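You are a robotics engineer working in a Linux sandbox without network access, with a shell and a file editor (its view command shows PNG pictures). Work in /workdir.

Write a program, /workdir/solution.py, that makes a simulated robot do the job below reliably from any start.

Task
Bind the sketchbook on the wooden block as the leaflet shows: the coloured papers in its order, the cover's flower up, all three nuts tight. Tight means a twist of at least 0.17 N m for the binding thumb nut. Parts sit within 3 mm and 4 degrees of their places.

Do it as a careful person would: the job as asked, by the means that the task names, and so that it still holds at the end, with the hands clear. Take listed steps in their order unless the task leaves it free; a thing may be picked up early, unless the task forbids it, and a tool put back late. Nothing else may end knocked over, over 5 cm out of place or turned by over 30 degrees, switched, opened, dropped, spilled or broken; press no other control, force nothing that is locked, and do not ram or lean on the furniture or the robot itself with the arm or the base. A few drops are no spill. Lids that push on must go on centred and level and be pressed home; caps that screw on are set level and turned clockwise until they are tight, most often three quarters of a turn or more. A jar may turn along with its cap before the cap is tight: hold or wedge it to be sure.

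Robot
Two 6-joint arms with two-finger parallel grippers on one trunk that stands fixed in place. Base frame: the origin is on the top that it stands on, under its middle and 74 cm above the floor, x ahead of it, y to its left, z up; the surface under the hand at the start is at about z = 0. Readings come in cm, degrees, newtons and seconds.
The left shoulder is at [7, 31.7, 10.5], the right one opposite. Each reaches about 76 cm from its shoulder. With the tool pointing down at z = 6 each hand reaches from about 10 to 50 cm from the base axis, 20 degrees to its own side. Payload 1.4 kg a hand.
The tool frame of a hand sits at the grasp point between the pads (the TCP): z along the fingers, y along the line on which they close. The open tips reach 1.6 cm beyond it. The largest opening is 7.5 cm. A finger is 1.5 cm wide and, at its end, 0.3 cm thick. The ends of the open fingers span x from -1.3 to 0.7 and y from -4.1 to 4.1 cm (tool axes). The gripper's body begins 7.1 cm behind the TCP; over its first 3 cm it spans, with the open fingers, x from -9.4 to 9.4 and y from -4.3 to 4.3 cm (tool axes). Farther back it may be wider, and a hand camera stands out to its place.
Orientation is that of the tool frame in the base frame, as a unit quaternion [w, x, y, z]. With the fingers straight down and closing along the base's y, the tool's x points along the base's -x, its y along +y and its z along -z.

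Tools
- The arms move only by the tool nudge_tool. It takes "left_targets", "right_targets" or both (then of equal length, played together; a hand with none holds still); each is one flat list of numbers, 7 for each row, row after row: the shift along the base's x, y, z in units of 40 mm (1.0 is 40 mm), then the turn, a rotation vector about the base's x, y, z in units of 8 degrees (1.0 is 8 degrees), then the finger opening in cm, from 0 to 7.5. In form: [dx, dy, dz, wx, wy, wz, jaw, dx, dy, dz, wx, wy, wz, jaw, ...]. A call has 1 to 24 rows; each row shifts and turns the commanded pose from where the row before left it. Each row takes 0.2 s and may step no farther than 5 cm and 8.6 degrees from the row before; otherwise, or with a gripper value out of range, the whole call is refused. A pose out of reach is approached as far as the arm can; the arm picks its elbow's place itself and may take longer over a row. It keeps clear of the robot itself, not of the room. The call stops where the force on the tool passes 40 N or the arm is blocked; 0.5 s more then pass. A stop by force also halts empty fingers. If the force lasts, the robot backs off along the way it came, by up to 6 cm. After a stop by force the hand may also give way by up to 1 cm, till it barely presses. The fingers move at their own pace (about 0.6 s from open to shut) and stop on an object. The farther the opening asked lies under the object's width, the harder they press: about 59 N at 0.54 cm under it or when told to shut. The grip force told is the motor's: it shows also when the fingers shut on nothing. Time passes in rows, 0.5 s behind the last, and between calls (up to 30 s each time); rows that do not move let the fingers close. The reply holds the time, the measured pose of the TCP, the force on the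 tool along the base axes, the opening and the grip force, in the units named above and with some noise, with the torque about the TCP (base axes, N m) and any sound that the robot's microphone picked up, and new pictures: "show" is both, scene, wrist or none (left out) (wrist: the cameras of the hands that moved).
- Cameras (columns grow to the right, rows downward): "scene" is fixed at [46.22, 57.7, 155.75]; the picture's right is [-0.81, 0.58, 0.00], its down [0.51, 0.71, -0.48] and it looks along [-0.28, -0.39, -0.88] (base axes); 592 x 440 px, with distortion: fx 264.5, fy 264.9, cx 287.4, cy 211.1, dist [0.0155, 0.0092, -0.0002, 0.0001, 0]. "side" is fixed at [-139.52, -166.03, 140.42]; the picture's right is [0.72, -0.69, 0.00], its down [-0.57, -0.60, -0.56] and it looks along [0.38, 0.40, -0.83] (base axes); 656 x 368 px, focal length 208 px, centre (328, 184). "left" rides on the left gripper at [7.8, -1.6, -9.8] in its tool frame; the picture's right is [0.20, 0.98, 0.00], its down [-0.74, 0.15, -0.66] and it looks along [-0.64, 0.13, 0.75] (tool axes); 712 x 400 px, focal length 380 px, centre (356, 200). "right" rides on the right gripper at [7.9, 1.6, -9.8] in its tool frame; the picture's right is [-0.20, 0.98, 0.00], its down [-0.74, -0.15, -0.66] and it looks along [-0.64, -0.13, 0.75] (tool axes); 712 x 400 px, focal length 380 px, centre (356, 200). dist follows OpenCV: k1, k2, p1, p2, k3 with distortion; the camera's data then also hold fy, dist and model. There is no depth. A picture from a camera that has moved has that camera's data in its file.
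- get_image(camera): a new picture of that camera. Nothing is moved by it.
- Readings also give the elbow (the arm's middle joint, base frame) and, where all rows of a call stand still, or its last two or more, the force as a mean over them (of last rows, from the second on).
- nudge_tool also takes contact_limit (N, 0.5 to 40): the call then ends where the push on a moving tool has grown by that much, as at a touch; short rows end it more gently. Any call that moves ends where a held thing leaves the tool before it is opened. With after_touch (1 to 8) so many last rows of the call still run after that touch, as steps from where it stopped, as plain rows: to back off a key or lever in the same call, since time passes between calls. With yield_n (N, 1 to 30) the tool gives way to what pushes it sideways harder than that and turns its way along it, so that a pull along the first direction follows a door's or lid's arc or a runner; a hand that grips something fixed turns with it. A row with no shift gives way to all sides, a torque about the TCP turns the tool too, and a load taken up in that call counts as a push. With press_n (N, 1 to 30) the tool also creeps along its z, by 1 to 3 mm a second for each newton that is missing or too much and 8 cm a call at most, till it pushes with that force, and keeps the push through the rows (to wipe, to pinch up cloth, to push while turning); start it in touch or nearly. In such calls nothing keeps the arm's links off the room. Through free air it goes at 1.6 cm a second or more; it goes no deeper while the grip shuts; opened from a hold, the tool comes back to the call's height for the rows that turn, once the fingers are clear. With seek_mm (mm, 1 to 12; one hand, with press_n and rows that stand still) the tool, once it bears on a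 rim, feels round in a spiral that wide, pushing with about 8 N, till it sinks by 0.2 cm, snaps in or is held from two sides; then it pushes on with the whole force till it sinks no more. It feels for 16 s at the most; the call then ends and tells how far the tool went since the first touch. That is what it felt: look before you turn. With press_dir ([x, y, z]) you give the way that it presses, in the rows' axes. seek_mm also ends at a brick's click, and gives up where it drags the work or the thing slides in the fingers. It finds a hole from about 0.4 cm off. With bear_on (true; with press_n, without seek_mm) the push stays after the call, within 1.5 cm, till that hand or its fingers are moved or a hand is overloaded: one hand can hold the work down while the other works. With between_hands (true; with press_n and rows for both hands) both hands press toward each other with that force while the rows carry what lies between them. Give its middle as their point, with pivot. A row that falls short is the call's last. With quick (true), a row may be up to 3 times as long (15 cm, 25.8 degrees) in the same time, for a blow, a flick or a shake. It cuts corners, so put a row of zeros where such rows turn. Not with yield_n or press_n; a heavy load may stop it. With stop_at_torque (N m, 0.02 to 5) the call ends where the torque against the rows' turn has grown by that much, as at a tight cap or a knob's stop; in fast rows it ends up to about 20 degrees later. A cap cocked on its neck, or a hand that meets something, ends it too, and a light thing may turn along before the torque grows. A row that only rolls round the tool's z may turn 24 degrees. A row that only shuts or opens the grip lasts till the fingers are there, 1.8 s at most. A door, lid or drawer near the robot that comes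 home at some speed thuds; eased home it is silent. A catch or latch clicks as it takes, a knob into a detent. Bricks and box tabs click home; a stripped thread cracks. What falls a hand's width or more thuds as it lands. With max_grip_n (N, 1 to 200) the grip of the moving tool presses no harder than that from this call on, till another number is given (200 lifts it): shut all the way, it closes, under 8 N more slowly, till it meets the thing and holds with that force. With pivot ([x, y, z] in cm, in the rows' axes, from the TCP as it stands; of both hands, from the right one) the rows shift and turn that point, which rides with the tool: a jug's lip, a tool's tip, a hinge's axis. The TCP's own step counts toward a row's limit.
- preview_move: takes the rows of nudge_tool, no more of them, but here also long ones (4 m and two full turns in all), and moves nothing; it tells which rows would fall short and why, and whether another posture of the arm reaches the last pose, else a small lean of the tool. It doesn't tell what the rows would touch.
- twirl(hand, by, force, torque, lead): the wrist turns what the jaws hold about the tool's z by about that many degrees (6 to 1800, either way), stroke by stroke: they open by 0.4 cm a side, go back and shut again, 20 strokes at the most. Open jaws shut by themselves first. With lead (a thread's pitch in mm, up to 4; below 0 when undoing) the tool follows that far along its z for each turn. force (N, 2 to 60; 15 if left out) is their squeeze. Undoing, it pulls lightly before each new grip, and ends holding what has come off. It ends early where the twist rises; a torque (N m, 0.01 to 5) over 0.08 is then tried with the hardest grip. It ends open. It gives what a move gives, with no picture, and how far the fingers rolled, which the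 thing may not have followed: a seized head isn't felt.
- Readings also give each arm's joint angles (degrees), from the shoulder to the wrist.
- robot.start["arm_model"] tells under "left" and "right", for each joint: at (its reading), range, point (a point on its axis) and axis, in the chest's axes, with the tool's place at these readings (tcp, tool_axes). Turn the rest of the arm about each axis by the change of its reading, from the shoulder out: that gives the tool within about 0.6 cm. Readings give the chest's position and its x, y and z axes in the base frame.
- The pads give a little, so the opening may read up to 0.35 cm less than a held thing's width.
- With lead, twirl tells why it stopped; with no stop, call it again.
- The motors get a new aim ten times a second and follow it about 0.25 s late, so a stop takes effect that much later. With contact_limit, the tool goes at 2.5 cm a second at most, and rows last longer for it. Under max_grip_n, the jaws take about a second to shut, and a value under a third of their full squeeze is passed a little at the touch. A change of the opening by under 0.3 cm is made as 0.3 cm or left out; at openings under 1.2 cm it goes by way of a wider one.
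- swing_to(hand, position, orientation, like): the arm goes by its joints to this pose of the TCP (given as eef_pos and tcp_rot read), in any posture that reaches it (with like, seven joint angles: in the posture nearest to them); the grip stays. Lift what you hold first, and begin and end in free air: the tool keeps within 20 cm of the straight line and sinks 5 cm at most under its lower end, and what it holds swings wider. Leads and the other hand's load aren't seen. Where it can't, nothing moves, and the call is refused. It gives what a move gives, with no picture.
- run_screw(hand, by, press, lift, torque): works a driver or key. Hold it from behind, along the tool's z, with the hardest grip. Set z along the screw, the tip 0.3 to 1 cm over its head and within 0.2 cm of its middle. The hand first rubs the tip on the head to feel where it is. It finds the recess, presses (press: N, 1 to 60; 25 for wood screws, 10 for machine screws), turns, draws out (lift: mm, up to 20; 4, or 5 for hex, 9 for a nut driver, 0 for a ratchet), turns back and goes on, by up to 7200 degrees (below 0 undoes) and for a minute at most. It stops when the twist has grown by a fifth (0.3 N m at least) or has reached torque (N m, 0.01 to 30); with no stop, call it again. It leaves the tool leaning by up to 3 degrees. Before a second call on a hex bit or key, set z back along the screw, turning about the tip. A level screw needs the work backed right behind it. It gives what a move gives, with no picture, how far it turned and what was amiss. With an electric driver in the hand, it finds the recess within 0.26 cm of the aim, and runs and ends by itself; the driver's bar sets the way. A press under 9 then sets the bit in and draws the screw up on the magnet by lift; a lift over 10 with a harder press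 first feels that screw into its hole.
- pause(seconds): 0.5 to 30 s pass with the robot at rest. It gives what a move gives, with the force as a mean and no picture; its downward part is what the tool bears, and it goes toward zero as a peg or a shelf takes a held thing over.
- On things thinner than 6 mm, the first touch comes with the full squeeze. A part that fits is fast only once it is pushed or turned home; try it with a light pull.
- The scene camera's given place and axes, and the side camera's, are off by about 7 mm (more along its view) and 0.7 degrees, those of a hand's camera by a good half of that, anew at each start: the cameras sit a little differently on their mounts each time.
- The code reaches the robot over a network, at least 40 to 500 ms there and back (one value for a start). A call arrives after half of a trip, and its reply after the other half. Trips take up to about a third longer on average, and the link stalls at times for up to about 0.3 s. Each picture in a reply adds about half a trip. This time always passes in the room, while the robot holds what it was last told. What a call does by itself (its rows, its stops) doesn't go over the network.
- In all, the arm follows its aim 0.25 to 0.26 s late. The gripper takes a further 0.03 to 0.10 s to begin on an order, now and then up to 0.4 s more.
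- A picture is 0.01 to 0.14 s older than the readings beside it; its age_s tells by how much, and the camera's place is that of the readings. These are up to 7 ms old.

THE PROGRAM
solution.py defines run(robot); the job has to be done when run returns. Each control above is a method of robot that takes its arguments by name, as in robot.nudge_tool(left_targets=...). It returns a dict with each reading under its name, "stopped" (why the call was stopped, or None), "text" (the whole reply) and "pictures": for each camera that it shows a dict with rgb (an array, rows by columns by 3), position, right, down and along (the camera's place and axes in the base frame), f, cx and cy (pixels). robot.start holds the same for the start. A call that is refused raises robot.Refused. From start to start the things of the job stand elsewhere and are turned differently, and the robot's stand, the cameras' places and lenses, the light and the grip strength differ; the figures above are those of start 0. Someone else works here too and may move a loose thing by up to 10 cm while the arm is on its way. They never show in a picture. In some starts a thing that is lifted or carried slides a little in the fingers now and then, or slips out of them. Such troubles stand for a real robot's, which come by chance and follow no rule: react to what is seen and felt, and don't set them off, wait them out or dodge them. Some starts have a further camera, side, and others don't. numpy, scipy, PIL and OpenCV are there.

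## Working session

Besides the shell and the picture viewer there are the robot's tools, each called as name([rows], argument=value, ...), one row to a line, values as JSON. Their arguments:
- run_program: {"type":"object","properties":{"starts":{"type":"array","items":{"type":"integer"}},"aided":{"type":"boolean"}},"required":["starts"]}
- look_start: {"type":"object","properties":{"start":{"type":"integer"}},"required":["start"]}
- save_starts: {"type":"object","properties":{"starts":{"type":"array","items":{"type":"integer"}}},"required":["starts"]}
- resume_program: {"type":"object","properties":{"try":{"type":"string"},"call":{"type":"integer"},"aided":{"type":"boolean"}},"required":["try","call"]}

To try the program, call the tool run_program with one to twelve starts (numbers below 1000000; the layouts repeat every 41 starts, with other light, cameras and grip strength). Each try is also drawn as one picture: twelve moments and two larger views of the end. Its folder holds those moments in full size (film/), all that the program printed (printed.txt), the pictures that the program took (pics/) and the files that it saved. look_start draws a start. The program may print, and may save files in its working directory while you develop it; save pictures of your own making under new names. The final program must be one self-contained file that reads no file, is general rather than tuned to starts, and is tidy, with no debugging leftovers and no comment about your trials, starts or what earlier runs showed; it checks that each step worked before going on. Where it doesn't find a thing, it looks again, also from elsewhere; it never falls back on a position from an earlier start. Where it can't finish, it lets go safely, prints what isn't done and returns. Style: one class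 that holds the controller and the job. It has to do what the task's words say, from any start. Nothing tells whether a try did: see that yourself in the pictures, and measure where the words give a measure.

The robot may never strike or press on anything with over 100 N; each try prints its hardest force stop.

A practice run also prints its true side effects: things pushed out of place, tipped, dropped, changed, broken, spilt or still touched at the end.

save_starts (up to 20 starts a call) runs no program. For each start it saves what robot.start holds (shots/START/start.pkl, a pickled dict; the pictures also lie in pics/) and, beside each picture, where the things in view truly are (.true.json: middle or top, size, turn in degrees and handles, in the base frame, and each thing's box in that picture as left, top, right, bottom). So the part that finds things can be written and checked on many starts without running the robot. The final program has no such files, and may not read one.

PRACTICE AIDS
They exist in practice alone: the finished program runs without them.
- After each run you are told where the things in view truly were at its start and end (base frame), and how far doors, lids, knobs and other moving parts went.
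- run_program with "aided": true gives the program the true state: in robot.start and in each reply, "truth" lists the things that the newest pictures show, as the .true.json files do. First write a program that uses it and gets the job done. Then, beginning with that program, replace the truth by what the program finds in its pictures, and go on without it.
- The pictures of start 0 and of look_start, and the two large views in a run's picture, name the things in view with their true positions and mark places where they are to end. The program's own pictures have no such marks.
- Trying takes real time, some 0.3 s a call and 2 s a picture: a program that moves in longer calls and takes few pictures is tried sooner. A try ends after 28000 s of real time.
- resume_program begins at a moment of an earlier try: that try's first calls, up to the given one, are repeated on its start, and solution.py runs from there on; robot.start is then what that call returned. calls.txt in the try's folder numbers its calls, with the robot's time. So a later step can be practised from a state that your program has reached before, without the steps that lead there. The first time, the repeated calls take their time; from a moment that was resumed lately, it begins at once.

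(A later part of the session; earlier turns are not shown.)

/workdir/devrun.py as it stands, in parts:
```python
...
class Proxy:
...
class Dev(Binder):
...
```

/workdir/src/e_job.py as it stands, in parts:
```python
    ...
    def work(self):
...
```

```bash
cd /workdir && cat solution.py | head -50 && wc -l src/*.py job.py && cat devrun.py
```

```text
import sys; sys.path.insert(0,'/workdir')
from devrun import *
class A(Dev):
    cut=None
    def drop(s,h,tag):
        name=s.held[h][0]; s.log('DROP',name,tag,f6(gap(np.eye(4),s.pose_of(name)))); s.lose(h); s.jaws(h,thickness(name)+.5); s.robot.pause(seconds=1); s.jaws(h,3)
    def through(s,h,P,pace=1.5,**k):
        if s.cut is None: return super().through(h,P,pace,**k)
        c,s.cut=s.cut,None
        super().through(h,P[:int(c)+1],pace,**k)
        if c>8:
            q=s.joints(h); s.swing(h,q+(s.solve(h,s.hold_at(h,HANDOVER))-q)*(c-8)*.25)
        s.drop(h,'%.1f'%c); raise s.Failed('test drop')
def run(robot):
    s=after_survey(A,robot); rng=np.random.default_rng(s.start+100)
    n=ORDER[[7,0,1,2,3,4,5,6,7,6,5,4][s.start-82]]
    try:
        s.cut=rng.uniform(3,10)
        for k in range(2):
            t=s.robot.t; s.attempt(partial(s.fetch_sheet,n)); s.park(LEFT)
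            s.travel(RIGHT,s.hold_at(RIGHT,shift(-2,0,16)),pace=2.5); s.travel(LEFT,WATCH@inverse(MOUNT[LEFT])); s.jaws(LEFT,WIDEST); v=s.look(LEFT)
            P=s.watch_sheet(n,.6,3); print(n,'fetched in %.0fs'%(s.robot.t-t),'way round',np.allclose(right_way_round(v,n,P),P),s.trs(n))
            if k==0: s.park(LEFT); s.travel(RIGHT,s.hold_at(RIGHT,shift(*rng.uniform([-8,-10,-8],[0,12,-3]))@HANDOVER),pace=2.5); s.drop(RIGHT,'R')
    except Exception as e: print(n,'FAILED',repr(e)); isinstance(e,s.Failed) or traceback.print_exc(limit=-3,file=sys.stdout)
    print('t',s.robot.t)
   136 src/a_geometry.py
   303 src/b_vision.py
   267 src/c_world.py
   358 src/d_control.py
   750 src/e_job.py
  1814 job.py
  3628 total
import sys,pickle,time,os,traceback
from devtools import *
def gs(g): return '(%.1f %.1f a%.0f f%d)'%(g[0,3],g[1,3],np.degrees(np.arctan2(g[1,2],g[0,2])),g[2,1]<0)
class Abort(Exception): pass
class Proxy:
    cap=2800
    def __init__(s,robot,n=0):
        s.r=robot; s.start=robot.start; s.Refused=robot.Refused; s.n=n; s.truth={}; s.f=open('dev.log','w'); s.upd(robot.start); s.t=0
    def upd(s,r):
        if r.get('truth'): s.last=r['truth']
    def log(s,*a): print('%3d'%s.n,*a,file=s.f,flush=True)
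    def __getattr__(s,k):
        fn=getattr(s.r,k)
        def call(**kw):
            try: r=fn(**kw)
            except Exception as e: s.log('REFUSED',k,e); raise
            s.n+=1; s.upd(r); s.t=r.get('t',s.t)
            extra=[l for l in r.get('text','').split('\n') if l and not l.startswith(('t:','left_','right_','chest','head','stops so far','stopped in','left joints allow','right joints allow'))] if k!='get_image' else []
            if r.get('stopped') or extra: s.log('  !!',k,r.get('stopped'),extra)
            if s.t>getattr(s,'cap',2300): raise Abort('time')
            return r
        return call
class Dev(Binder):
    def log(s,*a): s.robot.log(*a)
    def tr(s,name):
        key={'bar':'post bar','strip':'spine strip','block':'binding block'}.get(name,'binding thumb nut' if 'nut' in name else name+' block' if 'paper' in name else name)
        return [t for t in getattr(s.robot,'last',[]) if t['name']==key]
    def B(s):
        if not hasattr(s,'_B'): t=s.tr('block')[0]['centre']; s._B=np.array([t[0],t[1],0])
        return s._B
    def trs(s,name):
        try: return ' truth '+' '.join('%s y%.0f t%.0f'%(np.array(t['centre'])-s.B(),t['yaw'],t['tilt']) for t in s.tr(name)) if s.tr(name) else ''
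        except Exception: return ''
    def snap(s,hand):
        v=super().snap(hand); v.n=s.robot.n; s.keep(v); return v
    def keep(s,v):
        os.makedirs('views',exist_ok=True)
        pickle.dump(dict(view={k:x for k,x in vars(v).items() if k not in('image','distances','rgb','free')},poses={n:s.pose_of(n) for n in list(s.poses)+[h[0] for h in s.held.values()]},model=s.model[v.hand],truth=getattr(s.robot,'last',None),free=np.packbits(v.free)),open('views/%04d.pkl'%v.n,'wb'))
    def locate(s,v):
        c=v.camera; f=super().locate(v); s.log('locate',v.hand,'%.2f %d'%(f.share,f.matched),'' if v.located else 'NO',f6(gap(c,v.camera))); s.keep(v); return f
    def sight(s,views,name,doubt,shape=None,expected=None,**kw):
        if getattr(s,'quiet',0): return super().sight(views,name,doubt,shape,expected,**kw)
        e=s.pose_of(name) if expected is None else expected; f=super().sight(views,name,doubt,shape,expected,**kw); v=views[-1]
        s.log('sight',name,'%.2f %d'%(f.share,f.matched),'at',f6(gap(np.eye(4),f.pose)),'d',f6(gap(e,f.pose))+s.trs(name)); s.keep(v)
        os.makedirs('ov',exist_ok=True); im=overlay(v,shape or s.shapes[name],f.pose,s.scene([name]),s=2,step=.3); cv2.imwrite('ov/%04d_%s.jpg'%(v.n,name.replace(' ','_')),im); return f
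    def detect(s,names,views):
        s.quiet=1; t=time.process_time(); super().detect(names,views); s.quiet=0
        s.log('detect',len(views),'%.0fs'%(time.process_time()-t),[(n,f6(gap(np.eye(4),s.poses[n])) if n in s.poses else None) for n in names],s.trs(names[0]))
    def detect_sheet(s,name,views):
        s.quiet=1; t=time.process_time(); super().detect_sheet(name,views); s.quiet=0
        s.log('detect',name,len(views),'%.0fs'%(time.process_time()-t),f6(gap(np.eye(4),s.poses[name])) if name in s.poses else None,s.trs(name))
    def choose_pinch(s,name):
        r=super().choose_pinch(name); s.log('PINCH',*((r[0],gs(r[1]),'pitch %.0f'%(norm(gap(r[1],r[2])[3:])/DEG)) if r else [None])); return r
    def plan_pass(s,name,giver):
        r=super().plan_pass(name,giver); s.log('PASS',giver,gs(inverse(s.held[giver][1])),'to',gs(r[1]),'at',f6(gap(np.eye(4),r[0]))); return r
    def follow_board(s,*a):
        r=super().follow_board(*a); r and s.log('BOARD MOVED'); return r
    def attempt(s,step):
        def logged():
            try: return step()
            except s.Failed as e:
                s.log('TROUBLE',e); s.nt=getattr(s,'nt',0)+1
                if s.nt>7: raise Abort('troubles')
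                raise
        super().attempt(logged); s.mark(getattr(step,'args',[getattr(step,'__name__','')])[0])
    def through(s,h,P,*a,**k):
        r=super().through(h,P,*a,**k); s.log(' through',h,len(P),'err',f6(gap(P[-1],s.tool(h))),s.stat(h),'g',s.state[h+'_gripper_force']); return r
    def stat(s,h): return 'F%s T%s w%.2f'%(np.round(s.state[h+'_contact_force'],0),np.array(s.state[h+'_ft_torque']),s.state[h+'_width'])
    def line(s,h,pose,*a,**k):
        s.inl=1; r=super().line(h,pose,*a,**k); s.inl=0; s.log(' line',h,pose[:3,3],'err',f6(gap(pose,s.tool(h))),s.stat(h),'room %.0f'%joint_room(s.joints(h))); return r
    def step(s,h,c,*a,**k):
        t=s.tool(h); r=super().step(h,c,*a,**k)
        if not getattr(s,'inl',0): s.log(' step',h,f6(c),'went',f6(gap(t,s.tool(h))),s.stat(h))
        return r
    def route(s,h,g,*a,**k):
        t=time.time(); r=super().route(h,g,*a,**k); s.log(' route',h,len(r)-2,'vias to',g.round(),'%.1fs'%(time.time()-t)); return r
    def jaws(s,h,o,**k):
        r=super().jaws(h,o,**k); s.log(' jaws',h,o,s.stat(h),'g',s.state[h+'_gripper_force']); return r
    def mark(s,tag):
        s.log('MARK',tag,'t',s.robot.t)
        pickle.dump({k:v for k,v in vars(s).items() if k!='robot'},open('state_%d.pkl'%s.robot.n,'wb'))
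    @classmethod
    def resume(c,robot,run,n):
        s=c.__new__(c); s.__dict__.update(pickle.load(open('/workdir/runs/%s/state_%d.pkl'%(run,n),'rb'))); s.robot=Proxy(robot,n)
        for k,x in (('misses',Counter()),('tumbled',set())): s.__dict__.setdefault(k,x)
        if 'left_eef_pos' in robot.start: s.state=robot.start
        return s
def which(robot):
    """the 019 run with this layout"""
    import json
    for r in (82,83,84,85,87,88,89,90,91,92,93):
        if json.load(open('/workdir/runs/019_start%d/pics/000_left.json'%r))['position']==[round(float(x),2) for x in robot.start['pictures']['left']['position']]: return r
def after_survey(cls,robot):
    r=which(robot); s=cls.resume(robot,'019_start%d'%r,39); s.robot.n=0; s.start=r
    s.state=robot.start; s.opening={h:WIDEST for h in FOOT}
    with suppress(s.Short): s.lift(LEFT,4,pace=1.5)
    with suppress(s.Short): s.step(RIGHT,np.array([-2.0,0,3.0,0,0,0]))
    s.swing(LEFT,PARKED[LEFT]); s.swing(RIGHT,PARKED[RIGHT]); s.robot.get_image(camera='scene'); s.B()
    return s
```

```bash
cd /workdir && sh build.sh && cat > solution.py <<'E'
import sys; sys.path.insert(0,'/workdir')
from devrun import *
def run(robot):
    s=Dev(Proxy(robot))
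    try: s.work()
    except Exception: traceback.print_exc(limit=-3,file=sys.stdout)
E
cp solution.py full_stub.py; cat src/e_job.py
```

```text
    # What the hands hold.

    def hold_at(self, hand, goal):
        """The TCP's pose that puts what the hand holds at the goal."""
        return goal @ inverse(self.held[hand][1])

    def note_held(self, hand, pose):
        self.held[hand] = (self.held[hand][0], inverse(self.tool(hand)) @ pose)

    def take(self, hand, name):
        self.held[hand] = (name, inverse(self.tool(hand)) @ self.pose_of(name))
        self.held_width[hand] = self.state[hand + "_width"]
        self.poses.pop(name, None)

    def let_go(self, hand, opening, lands=None):
        name = self.held[hand][0]
        self.poses[name] = self.pose_of(name) if lands is None else lands
        del self.held[hand]
        self.jaws(hand, opening)

    def lose(self, hand):
        name = self.held[hand][0]
        self.last_seen[name] = self.pose_of(name)
        del self.held[hand]
        return self.Failed("the %s slipped out of the %s hand" % (name, hand))

    def forget(self, name):
        self.last_seen[name] = self.poses.pop(name)

    # Getting to know the table.

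    def survey_left(self):
        """Finds the board and the loose parts, and calibrates the left arm on the board."""
        with suppress(self.Short):
            self.lift(LEFT, 4, pace=1.5)
        views = []
        for posture in SURVEY[LEFT]:
            self.swing(LEFT, posture)
            views.append(self.look(LEFT))
        if len(self.sightings[LEFT]) < 4:
            raise self.Failed("the left camera did not find the board")
        self.detect(["bar"], views)
        self.detect(NUTS, views)
        self.park(LEFT)
        self.prior[RIGHT][:2] = carry(motion(self.model[LEFT][:6]), np.subtract(FOOT[RIGHT], FOOT[LEFT]))[:2]
        self.prior[RIGHT][5] = self.model[LEFT][5]
        self.doubt[RIGHT][:2] = 2.5
        self.model[RIGHT] = self.prior[RIGHT].copy()
        self.covariance[RIGHT] = np.diag(self.doubt[RIGHT] ** 2)

    def survey_right(self):
        """Calibrates the right arm on the board."""
        with suppress(self.Short):
            self.step(RIGHT, np.array([-2.0, 0, 3.0, 0, 0, 0]))
        for posture in SURVEY[RIGHT]:
            self.swing(RIGHT, posture)
            self.look(RIGHT)
        self.park(RIGHT)
        if len(self.sightings[RIGHT]) < 3:
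            raise self.Failed("the right camera did not find the board")

    def candidates(self, name, shape, views, ways, spots):
        """The resting poses that best match the edges in the views, well apart from each other."""
        scene, found = self.scene([name]), []
        spots = spots[distances(scene[1:], spots + [0, 0, 1]) > 0.5]
        visible = [in_sight(view, spots + [0, 0, 1]) for view in views]
        for view, seen in zip(views, visible):
            seen[seen] = ~hidden(scene[1:], view.camera[:3, 3], spots[seen] + [0, 0, 1])
        for way in ways:
            points, directions = outline(shape, carry(inverse(way), [0.0, 0, 40]), 1.5)
            poses = np.tile(way, (len(spots), 1, 1))
            poses[:, :3, 3] += spots
            total = np.zeros(len(spots))
            for view, seen in zip(views, visible):
                score = edge_score(view, poses[seen], points, directions, 4 if name in NUTS else 8)
                total[seen] += np.maximum(score / len(points) - 0.15, 0)
            found += [(total[k], poses[k]) for k in np.argsort(-total)[:300] if total[k] > 0]
        return apart([pose for _, pose in sorted(found, key=lambda option: -option[0])], 8)

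    def detect(self, names, views):
        """Searches the views for parts of one kind and notes where they are."""
        name, views, fits = names[0], [view for view in views if view.located], []
        if name in NUTS:
            shape, doubt, search, share, points = NUT_FROM_AFAR, spread(0.2, (8, 8, 0.01)), {}, 0.85, 20
        else:
            shape, doubt, search = self.shapes[name], spread(0.5, (5, 5, 3)), {"tries": 1000, "step": 0.5}
            share, points = 0.75, 60
        fresh = [unexplained(view, self.scene()) for view in views]
        for ways, spots in resting_ways(name):
            for pose in self.candidates(name, shape, fresh, ways, spots):
                near = [view for view in views if in_sight(view, pose[None, :3, 3])[0]]
                fit = near and self.sight(near, name, doubt, shape, pose, **search)
                if fit and fit.share > share and fit.matched > points * min(len(views), 3):
                    fits.append(fit)
            if fits and name not in NUTS:
                break
        for fit in sorted(fits, key=lambda fit: -fit.share):
            missing = [name for name in names if name not in self.poses]
            known = [self.poses[name][:3, 3] for name in NUTS if name in self.poses]
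            if missing and (name not in NUTS or all(norm(fit.pose[:3, 3] - other) > 1.5 for other in known)):
                level = name in NUTS and fit.pose[2, 2] > np.cos(12 * DEG)
                self.poses[missing[0]] = shift(*fit.pose[:3, 3]) if level else fit.pose

    def detect_sheet(self, name, views):
        """Searches the views for a sheet that has left its slot and may lean on other things in any way."""
        views, scene = [view for view in views if view.located], self.scene()
        poses = search_anywhere([unexplained(view, scene) for view in views], sheet_shape(0),
                                fallen_sheets(self.last_seen[name][:3, 3], self.random))
        fits = [self.sight(views, name, spread(0.8, 6), expected=pose, tries=2000, step=0.5) for pose in poses]
        fits.append(self.sight(views, name, spread((0.5, 2, 0.1), (0.3, 1.5, 3)), expected=slot_pose(*SLOTS[name]),
                               tries=2000, step=0.5))
        fits = [fit for fit in fits if fit.share > 0.8 and fit.matched > 100
                and (distances(scene, carry(fit.pose, sheet_points(1))) < 0).mean() < 0.25]
        if fits:
            self.poses[name] = max(fits, key=lambda fit: fit.share * fit.matched).pose
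            self.tumbled.add(name)

    def outlooks(self, place):
        """Postures from which the left camera sees a place from a few sides."""
        tilts, spins = self.random.uniform(-DEG, DEG, (2, 800, 1)) * [[[0, 0, 0, 32, 0, 0]], [[0, 0, 0, 0, 0, 180]]]
        cameras = (shift(*place) @ motion(self.random.permutation(spins)) @ motion(tilts) @ motion(spins)
                   @ DOWN @ shift(0, 0, -36) @ turn(x=-13))
        joints, chosen = self.solve(LEFT, cameras @ inverse(MOUNT[LEFT])), []
        for k in np.flatnonzero(supple(joints) & (joint_room(joints) > 10)):
            if (len(chosen) < 3 and all(norm(cameras[k, :3, 3] - cameras[other, :3, 3]) > 12 for other in chosen)
                    and self.clearance(LEFT, joints[k:k + 1]) > 4):
                chosen.append(k)
        return list(joints[chosen])

    def find(self, name):
        """Looks for a part from several sides of where it was last, and then all round."""
        def remoteness(posture):
            local = carry(inverse(self.true_camera(LEFT, self.model[LEFT], np.array(posture, float))), place)
            return norm(local[:2] * [1, 1.8]) / max(local[2], 1)

        views, detect = [], partial(self.detect_sheet, name) if name in ORDER else partial(self.detect, [name])
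        place = np.r_[self.last_seen[name][:2, 3] if name in self.last_seen else self.random.uniform((-22, -20), (0, 40)), 3]
        self.jaws(LEFT, WIDEST)
        self.park(RIGHT)
        self.trim[LEFT] = np.eye(4)
        for posture in self.outlooks(place) + sorted(SURVEY[LEFT], key=remoteness):
            if self.clearance(LEFT, np.array([posture], float)) > 1:
                with suppress(self.Failed):
                    self.swing(LEFT, posture)
                views.append(self.look(LEFT))
                if len(views) in ((4, 6, 9) if name in ORDER else (2, 3, 5, 9)):
                    detect(views)
                if name in self.poses:
                    return
        detect(views)
        if name not in self.poses:
            raise self.Failed("the %s was not found" % name)

    # Picking things up from above with the left hand.

    def roomiest(self, options, opening, goals=lambda choice: [], without=(), extra=(), shut=None):
        """Of (cost, TCP pose, choice) options, the choice that the left hand can come down on with most room."""
        best, chosen, things = -99, None, self.scene(without) + list(extra)
        within_reach = joint_room(self.solve(LEFT, np.reshape([tool for _, tool, _ in options], (-1, 4, 4)))) > 2
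        for cost, tool, choice in sorted(compress(options, within_reach), key=lambda option: option[0]):
            if -cost < best:
                break
            tools = [tool, shift(0, 0, 0.5) @ tool, tool @ shift(0, 0, -2.5), tool @ shift(0, 0, -APPROACH),
                     shift(0, 0, 4) @ tool]
            joints = self.solve(LEFT, tools + goals(choice))
            room = joint_room(joints).min()
            if room > 2:
                free = self.clearance(LEFT, joints[:5], opening, without=without, extra=extra)
                if shut and free.min() > -0.2:
                    free = np.append(free, self.clearance(LEFT, joints[5:6], shut, without=without) - 0.1)
                between = carry(tool, [(0, -1, 0.8), (0, 1, 0.8), (1, 0, 0.8)])
                blind = np.mean([hidden(things, (pose @ MOUNT[LEFT])[:3, 3], between) for pose in tools[2:4]])
                score = (min(room - 8, 0) / 4 + min(room - 40, 0) / 100 + 4 * min(free[1:].min() - 0.55, 0)
                         - 4 * blind - cost)
                if free.min() > -0.08 and score > best:
                    best, chosen = score, choice
        return chosen

    def vary(self, name):
        """A random cost that grows with the misses, so that another grasp is tried."""
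        return self.random.uniform(0, self.misses[name])

    def choose_grasp(self, name, grasps, goals=(), without=(), extra=()):
        """The part's pose, turned in its symmetry, and a grasp that can both fetch it and put it at the goals."""
        poses = [self.poses[name] @ turn(z=yaw) for yaw in LOOSE[name].turns]
        options = [(cost + self.vary(name), pose @ grasp, (pose, grasp)) for cost, grasp in grasps for pose in poses]
        options = [option for option in options if abs(option[1][2, 1]) < 0.3 or name not in NUTS]
        return self.roomiest(options, LOOSE[name].opening, lambda choice: [goal @ choice[1] for goal in goals],
                             without=(name, *without), extra=extra)

    def grasp(self, name, grasp):
        """Takes a part where it lies; looks twice on the way, as it may have been moved."""
        part = LOOSE[name]
        doubt = spread((0.3, 0.3, 0.1), (0.3, 0.3, 0.01) if name in NUTS else (1, 1, 2))
        self.jaws(LEFT, part.opening)
        self.travel(LEFT, self.poses[name] @ grasp @ shift(0, 0, -APPROACH))
        for back in (2.2, 0):
            fit = self.sight([self.look(LEFT)], name, doubt, tries=1500, step=0.2)
            if fit.share < 0.6 or fit.matched < 12:
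                self.forget(name)
                break
            self.poses[name] = fit.pose
            self.line(LEFT, fit.pose @ grasp @ shift(0, 0, -back), pace=0.8, within=0.07 + back / 20)
        else:
            if part.width - 0.45 < self.jaws(LEFT, 0, max_grip_n=part.force) < part.width + 0.3:
                self.take(LEFT, name)
                self.lift(LEFT, 4)
                return True
            self.forget(name)
            self.misses[name] += 1
            self.jaws(LEFT, part.opening)
        self.back_off(LEFT, 3)
        return False

    def fetch(self, name, goals=()):
        """Takes a part so that it can be put at the goals; one that lies awkwardly is first moved."""
        for _ in range(6):
            if LEFT in self.held:
                return
            if name not in self.poses:
                self.find(name)
            choice = self.choose_grasp(name, LOOSE[name].fitting, goals)
            if choice and choice[0][2, 2] > 0.96:
                self.poses[name] = choice[0]
                self.grasp(name, choice[1])
            else:
                self.set_aside(name)
        if LEFT not in self.held:
            raise self.Failed("the %s could not be picked up" % name)

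    def set_aside(self, name):
        """Moves a part to a free place on the board, where it stands upright."""
        choice = self.choose_grasp(name, LOOSE[name].moving)
        if choice is None:
            self.forget(name)
            raise self.Failed("there is no way to grasp the " + name)
        self.poses[name] = choice[0]
        if self.grasp(name, choice[1]):
            self.put_down()

    def put_down(self):
        name, in_hand = self.held[LEFT]
        part, things, options = LOOSE[name], self.scene([name, "board"]) + board_shape()[1:], []
        room = distances(things, np.array([(x, y, 2) for x, y in SPARE_PLACES]))
        for k in np.argsort(-room)[:4]:
            for lean in part.leans:
                height = part.under * np.cos(lean * DEG) + part.half * abs(np.sin(lean * DEG)) + BOARD_TOP + 0.1
                for yaw in range(-180, 180, 20):
                    level = shift(*SPARE_PLACES[k], 0) @ turn(z=yaw)
                    goal = shift(0, 0, height) @ level @ turn(y=lean)
                    tool = goal @ inverse(in_hand)
                    cost = abs(lean) / 10 + 5 * (1 + tool[2, 2]) + max(10 - room[k], 0) / 2
                    options.append((cost, tool, (goal, shift(0, 0, BOARD_TOP + part.under) @ level)))
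        choice = self.roomiest(options, part.opening, without=[name])
        if choice is None:
            raise self.Failed("there is no free place for the " + name)
        self.travel(LEFT, self.hold_at(LEFT, shift(0, 0, 3) @ choice[0]), pace=2.5)
        self.note_held(LEFT, self.watch_held(0.2, 3))
        self.line(LEFT, self.hold_at(LEFT, shift(0, 0, 0.5) @ choice[0]), pace=0.6)
        self.lift(LEFT, -0.55, pace=0.2)
        self.let_go(LEFT, part.opening, choice[1])
        self.back_off(LEFT, 4)
        fit = self.sight([self.look(LEFT)], name, spread((0.6, 0.6, 0.05), (1, 1, 0.01 if name in NUTS else 4)), tries=3000)
        self.poses[name] = fit.pose
        if fit.share < 0.6:
            self.forget(name)

    def align(self, hand, goal, watch, within, lever=PITCH, rounds=6):
        """Brings what the hand holds to the goal; watch gives the pose at which it is seen."""
        for attempt in range(rounds + 1):
            pose = watch()
            self.note_held(hand, pose)
            rest = gap(pose, goal)
            off = np.abs(rest[:2]).max() + lever * abs(rest[5])
            if off < within and abs(rest[2]) < 0.15 or attempt == rounds or norm(rest[:2]) > 3:
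                break
            way = self.way_to(hand, self.hold_at(hand, goal))
            self.step(hand, way * (1 if norm(rest[:3]) > 0.3 else 0.7), pace=0.6)
        if off > 0.6:
            raise self.Failed("the %s could not be lined up" % self.held[hand][0])
< truncated lines 282-459 >
...ting(self, name, giver, hold, grasp, places=MEETINGS):
        """A place at which the other hand can see a held sheet and take it by the grasp, and its pose for seeing it."""
        taker = OTHER[giver]
        ours, theirs = hand_balls(giver, SHEET_OPENING), hand_balls(taker, SHEET_OPENING)
        if (cdist(carry(hold, ours[:, :3]), carry(grasp, theirs[:, :3])) - ours[:, 3:] - theirs[:, 3]).min() < 0.8:
            return None
        giving = self.solve(giver, places[:, None] @ np.array([hold, off_sheet(hold)]))
        within_reach = joint_room(giving).min(1) > 8
        places, giving = places[within_reach], giving[within_reach]
        for side in (1, -1) if len(places) else ():
            view = grasp @ shift(1.1, 10 * side, -1.5) @ turn(y=23)
            taking = self.solve(taker, places[:, None] @ np.array([grasp, grasp @ shift(0, 0, -5), view]))
            joints = np.concatenate([giving, taking], 1)
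            room = np.where(supple(joints), joint_room(joints), 0).min(1)
            for k in np.argsort(-room)[:min(20, (room > 8).sum())]:
                sheet = placed(places[k], self.shapes[name])
                if (self.clearance(taker, taking[k], SHEET_OPENING, None, [name], sheet, giving[k, 0]).min() > 0.8
                        and self.clearance(giver, giving[k], SHEET_OPENING, None, [name], (), taking[k, 0]).min() > 0.8
                        and self.clearance(giver, giving[k, :1], 0, (name, inverse(hold)), facing=PARKED[taker]) > 2):
                    return places[k], grasp, view
        return None

    def plan_pass(self, name, giver):
        """The other hand takes its usual grasp if it can, and else one from which the giver can take its own."""
        taker, hold = OTHER[giver], inverse(self.held[giver][1])
        plan = (self.meeting(name, giver, hold, SHEET_GRASP[taker], HANDOVER[None])
                or self.meeting(name, giver, hold, SHEET_GRASP[taker]))
        if plan:
            return plan
        for grasp in self.random.permutation([grasp for cost, grasp, _ in EDGE_PINCHES if cost < 0.35])[:120]:
            option = self.meeting(name, giver, hold, grasp)
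            if option and self.meeting(name, taker, grasp, SHEET_GRASP[giver]):
                return option
            plan = plan or option
        if not plan:
            raise self.Failed("the hands cannot meet at the " + name)
        return plan

    def pass_sheet(self, name):
        """The free hand looks at the sheet in the other hand and takes it over."""
        (giver, (_, in_hand)), = self.held.items()
        taker = OTHER[giver]
        if name != "front cover" and inverse(in_hand)[1, 3] * SHEET_GRASP[giver][1, 3] < 0:
            self.held[giver] = (name, in_hand @ turn(x=180))
        self.jaws(taker, SHEET_OPENING)
        self.park(taker)
        place, grasp, view = self.plan_pass(name, giver)
        self.travel(giver, self.hold_at(giver, place), pace=2.5)
        self.travel(taker, self.pose_of(name) @ view, within=1)
        view = self.look(taker)
        pose = self.sight_widely(view, name, spread(0.6, 3), spread(1, (4, 4, 20)), 0.5, step=0.25)
        self.note_held(giver, right_way_round(view, name, pose) if name in self.tumbled else pose)
        self.tumbled.discard(name)
        if norm(gap(place, self.pose_of(name)) / spread(3, 15)) > 1:
            return
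        self.travel(taker, pose @ grasp @ shift(0, 0, -5))
        self.line(taker, pose @ grasp, pace=1, within=0.2)
        if self.jaws(taker, 0, max_grip_n=200) < thickness(name) / 3:
            self.jaws(taker, SHEET_OPENING)
            self.back_off(taker, 5)
            raise self.Failed("the %s hand missed the %s" % (taker, name))
        self.take(taker, name)
        hold = inverse(self.held.pop(giver)[1])
        self.jaws(giver, SHEET_OPENING)
        self.step(giver, gap(pose @ hold, pose @ off_sheet(hold)))

    def fetch_sheet(self, name):
        """Gets a sheet into the right hand, by the edge that will overhang the block."""
        if RIGHT in self.held:
            self.travel(RIGHT, self.hold_at(RIGHT, HANDOVER), pace=2.5)
        elif LEFT not in self.held:
            self.draw_sheet(name)
        for _ in range(8):
            if RIGHT in self.held and norm(gap(np.eye(4), self.held[RIGHT][1] @ SHEET_GRASP[RIGHT]) / spread(2, 15)) < 1:
                return
            self.pass_sheet(name)
        raise self.Failed("the %s did not get into the right hand" % name)

    def watch_sheet(self, name, along, about_):
        shape = self.shapes[name] + holes(SHEET_HOLES, thickness(name))
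        return self.sight_widely(self.snap(LEFT), name, spread(along, about_), spread(1, 6), 0.45, shape, 0.25)

    def thread_sheet(self, name, stack):
        """The right hand slips the sheet over the posts while the left camera watches from above."""
        self.watch_posts()
        bar, thick = self.poses["bar"], thickness(name)
        tips = carry(bar, [0, 0, POST_TOP])[2]
        drop = np.clip(tips - 1 - thick - stack, 0.2, 1.2)
        tilt = np.arcsin((1.55 - drop) / (SHEET_WIDTH / 2 + SHEET_HOLES)) / DEG
        closely = partial(self.watch_sheet, name, 0.15, 0.7)

        def over(posts, height, lean=tilt):
            return shift(0, 0, height + thick / 2 - posts[2, 3]) @ posts @ turn(y=lean) @ shift(-SHEET_HOLES, 0, 0)

        self.travel(RIGHT, self.hold_at(RIGHT, over(bar, tips + 3)), pace=2.5)
        self.align(RIGHT, over(bar, tips + 1.2), partial(self.watch_sheet, name, 0.6, 3), 0.3)
        self.align(RIGHT, over(bar, tips + 0.35), closely, 0.07)
        self.slip_in(RIGHT, over(bar, tips - 0.8), closely, [(SHEET_HOLES, 0, -thick / 2)], tips - 0.25)
        for height in np.linspace(tips - 0.8, stack + drop, int((tips - 0.8 - stack - drop) / 1.2) + 2)[1:]:
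            self.line(RIGHT, self.hold_at(RIGHT, over(SEAT, height)), pace=0.3, corrections=0)
            self.note_held(RIGHT, closely())
        self.threaded.append(name)
        self.let_go(RIGHT, thick + 0.7, over(SEAT, stack, 0))

    def leave_sheet(self):
        """Draws the right hand out from under the sheet, turning it away from the left arm's foot."""
        tool = self.tool(RIGHT)
        ends = [shift(-2.8, -3.1, 0) @ about(carry(tool, [0, 0, FINGERTIP]), [0, 0, 0, 0, 0, yaw * DEG]) @ tool
                for yaw in (0, 8, 16)]
        free = self.clearance(RIGHT, self.solve(RIGHT, ends), without=ORDER + ("stack",))
        end = ends[np.argmax(np.minimum(free, 1))]
        self.through(RIGHT, [tool, end, shift(0, -0.5, 4) @ end], pace=0.6)

    def lay_sheet(self, name):
        stack = BLOCK_TOP + sum(thickness(below) for below in ORDER[:ORDER.index(name)])
        if name not in self.threaded:
            self.fetch_sheet(name)
            self.thread_sheet(name, stack)
            self.leave_sheet()
        self.park(RIGHT)
        pose, top = self.watch_sheet(name, (0.15, 0.15, 0.2), (0.5, 1.5, 0.5)), stack + thickness(name)
        if carry(pose, [SHEET_HOLES, 0, thickness(name) / 2])[2] > top + 0.5:
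            self.poses[name] = pose
            self.tamp(top)
            raise self.Failed("the %s had not slid down" % name)
        del self.poses[name]
        self.poses["stack"] = shift(pose[0, 3], pose[1, 3], (BLOCK_TOP + top) / 2) @ turn(z=heading(pose))
        self.shapes["stack"] = sheet_shape(top - BLOCK_TOP)

    def tamp(self, top):
        """Pushes whatever hangs on the posts down with the shut left fingers."""
        self.jaws(LEFT, 0.3)
        for y in (-PITCH / 2, PITCH / 2):
            above = shift(GROOVE_X, y, STACK_TOP + 2.5) @ pinch(0, 10, 0)
            self.travel(LEFT, above)
            self.lift(LEFT, top - STACK_TOP - 2.7, pace=0.3, contact_limit=10)
            self.line(LEFT, above)
        self.watch_posts()

    # The spine strip.

    def lay_strip(self):
        if "strip" not in self.threaded:
            self.thread_strip()
        fit = self.sight([self.watch_posts()], "strip", spread((0.1, 0.1, 0.15), 0.5))
        if fit.share < 0.6:
            self.threaded.remove("strip")
            self.forget("strip")
            raise self.Failed("the strip does not lie on the cover")
        self.poses["strip"] = fit.pose

    def thread_strip(self):
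        if LEFT not in self.held:
            self.watch_posts()
        bar = self.poses["bar"]
        tips = carry(bar, [0, 0, POST_TOP])[2]

        def over(height):
            return shift(0, 0, height + STRIP_THICK / 2 - bar[2, 3]) @ bar @ turn(y=-4)

        closely = partial(self.watch_held, 0.1, 0.5)
        self.fetch("strip", [over(STACK_TOP), over(tips + 2)])
        self.travel(LEFT, self.hold_at(LEFT, over(tips + 2)), pace=2.5)
        self.align(LEFT, over(tips + 1), partial(self.watch_held, 0.3, 2), 0.2)
        self.align(LEFT, over(tips + 0.3), closely, 0.07)
        self.slip_in(LEFT, over(STACK_TOP + 0.2), closely, [(0, 0, -STRIP_THICK / 2)], tips - 0.25)
        self.threaded.append("strip")
        self.let_go(LEFT, 3.2, over(STACK_TOP) @ turn(y=4))
        self.back_off(LEFT, 3)

    # The nuts.

    def start_nut(self, name, post):
        """Sets a nut on a post's tip and gives it a first turn."""
        tip = carry(self.poses["bar"], [0, post, POST_TOP])
        on_tip = shift(*tip) @ shift(0, 0, NUT_HEIGHT / 2) @ turn(z=NUT_START)
        self.fetch(name, [on_tip @ shift(0, 0, 2), on_tip @ turn(z=STROKE_END - NUT_START)])
        self.travel(LEFT, self.hold_at(LEFT, shift(0, 0, 2) @ on_tip), pace=2.5)
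        self.align(LEFT, shift(0, 0, 1) @ on_tip, partial(self.watch_held, 0.15, 1), 0.2, 0)
        closely = partial(self.watch_held, 0.08, 0.3)
        self.align(LEFT, shift(0, 0, 0.4) @ on_tip, closely, 0.06, 0)
        self.slip_in(LEFT, shift(0, 0, -0.5) @ on_tip, closely, [(0, 0, -NUT_HEIGHT / 2)], tip[2] - 0.12)
        tool, self.poses[name] = self.tool(LEFT), shift(0, 0, -0.35) @ on_tip
        del self.held[LEFT]
        self.through(LEFT, [about(tip, [0, 0, 0, 0, 0, yaw * DEG]) @ tool
                            for yaw in np.linspace(0, STROKE_END - NUT_START, 14)], press_n=2, press_dir=[0, 0, -1])
        self.jaws(LEFT, NUT_OPENING)
        fit = self.sight([self.look(LEFT)], name, spread(0.15, (2, 2, 0.01)), tries=1500, step=0.12)
        self.poses[name] = fit.pose
        rest = gap(on_tip, fit.pose)
        if fit.share < 0.55 or norm(rest[:2]) > 0.3 or rest[2] > -0.05 or norm(rest[3:5]) > 8 * DEG:
            if fit.share < 0.55:
                self.forget(name)
            raise self.Failed("the %s did not take to its post" % name)

    def on_nut(self, name, yaw):
        """The TCP's pose for turning a nut that sits on its post."""
        return shift(*self.poses[name][:2, 3], STACK_TOP + STRIP_THICK + NUT_HEIGHT / 2 + 0.05) @ turn(z=yaw) @ NUT_GRASP

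    def turn_nut(self, name, start, end, **options):
        """Swings the hand about the nut's axis from one heading to another."""
        yaws = np.linspace(start, end, int(abs(end - start) / 8) + 2)
        return self.through(LEFT, [self.on_nut(name, yaw) for yaw in yaws], **options)

    def hand_yaw(self):
        return heading(self.tool(LEFT) @ inverse(NUT_GRASP))

    def regrip(self, name, force):
        self.jaws(LEFT, NUT_OPENING)
        if norm(gap(self.tool(LEFT), self.on_nut(name, 0))[:3]) > 2:
            self.travel(LEFT, self.on_nut(name, 0) @ shift(0, 0, -2.5))
            self.line(LEFT, self.on_nut(name, 0), pace=0.6, corrections=0)
        self.turn_nut(name, self.hand_yaw(), STROKE_START)
        self.line(LEFT, self.on_nut(name, STROKE_START), within=0.1, corrections=1)
        if self.jaws(LEFT, 0, max_grip_n=force) < 1.9:
            raise self.Failed("the fingers missed the " + name)

    def release_nut(self):
        self.jaws(LEFT, NUT_OPENING)
        self.back_off(LEFT, 3)

    def run_down(self, name):
        """Turns a nut stroke by stroke until it begins to press the stack."""
        for _ in range(18):
            self.regrip(name, LOOSE[name].force)
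            if not self.turn_nut(name, STROKE_START, STROKE_END, stop_at_torque=0.12):
                return self.release_nut()
        raise self.Failed("the %s does not run down" % name)

    def tighten(self, name):
        """Turns a nut on in small steps until it is hard on its seat, well beyond the twist that is asked for."""
        for twist in (0.55, 0.55, 0.55, 0.55, 0.45, 0.35):
            self.regrip(name, 50)
            for yaw in range(STROKE_START, STROKE_END, -7):
                self.turn_nut(name, yaw, yaw - 7)
                if self.state["left_ft_torque"][2] > twist:
                    return self.release_nut()
        raise self.Failed("the %s does not come tight" % name)

    # The whole job.

    def steps(self):
        steps = [("survey", self.survey_left), ("survey", self.survey_right), ("post bar", self.seat_bar),
                 ("clearing the nuts", self.clear_nuts)]
        steps += [(name, partial(self.lay_sheet, name)) for name in ORDER] + [("spine strip", self.lay_strip)]
        for name, post in zip(NUTS, POSTS):
            steps += [(name, partial(self.start_nut, name, post)), ("running down " + name, partial(self.run_down, name))]
        return steps + [("tightening " + name, partial(self.tighten, name)) for name in NUTS]

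    def recover(self):
        """Opens empty fingers and raises a hand that is close to something."""
        for hand in FOOT:
            if hand not in self.held and self.opening[hand] < 0.5:
                self.jaws(hand, self.state[hand + "_width"] + 1)
            if self.clearance(hand, self.joints(hand)[None], load=self.held.get(hand))[0] < 1:
                with suppress(self.Short):
                    self.lift(hand, 3.5)

    def attempt(self, step):
        for tries_left in range(5, -1, -1):
            try:
                return step()
            except self.Failed as trouble:
                print("Trouble: %s." % trouble)
                self.recover()
                if not tries_left:
                    raise

    def withdraw(self):
        """Lowers whatever is still held on to what lies below, and takes the hands away."""
        for hand in (RIGHT, LEFT):
            with suppress(self.Failed, self.robot.Refused):
                if hand in self.held:
                    for _ in range(4):
                        self.lift(hand, -max(self.clearance(hand, self.joints(hand)[None], load=self.held[hand])[0], 0))
                    self.let_go(hand, self.state[hand + "_width"] + 1)
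                    self.back_off(hand, 4)
                self.park(hand)

    def work(self):
        steps = self.steps()
        try:
            while steps:
                self.attempt(steps[0][1])
                del steps[0]
        except (self.Failed, self.robot.Refused) as trouble:
            print("Stopped, as %s. Not done: %s." % (trouble, ", ".join(title for title, _ in steps)))
        self.withdraw()


def run(robot):
    Binder(robot).work()
```

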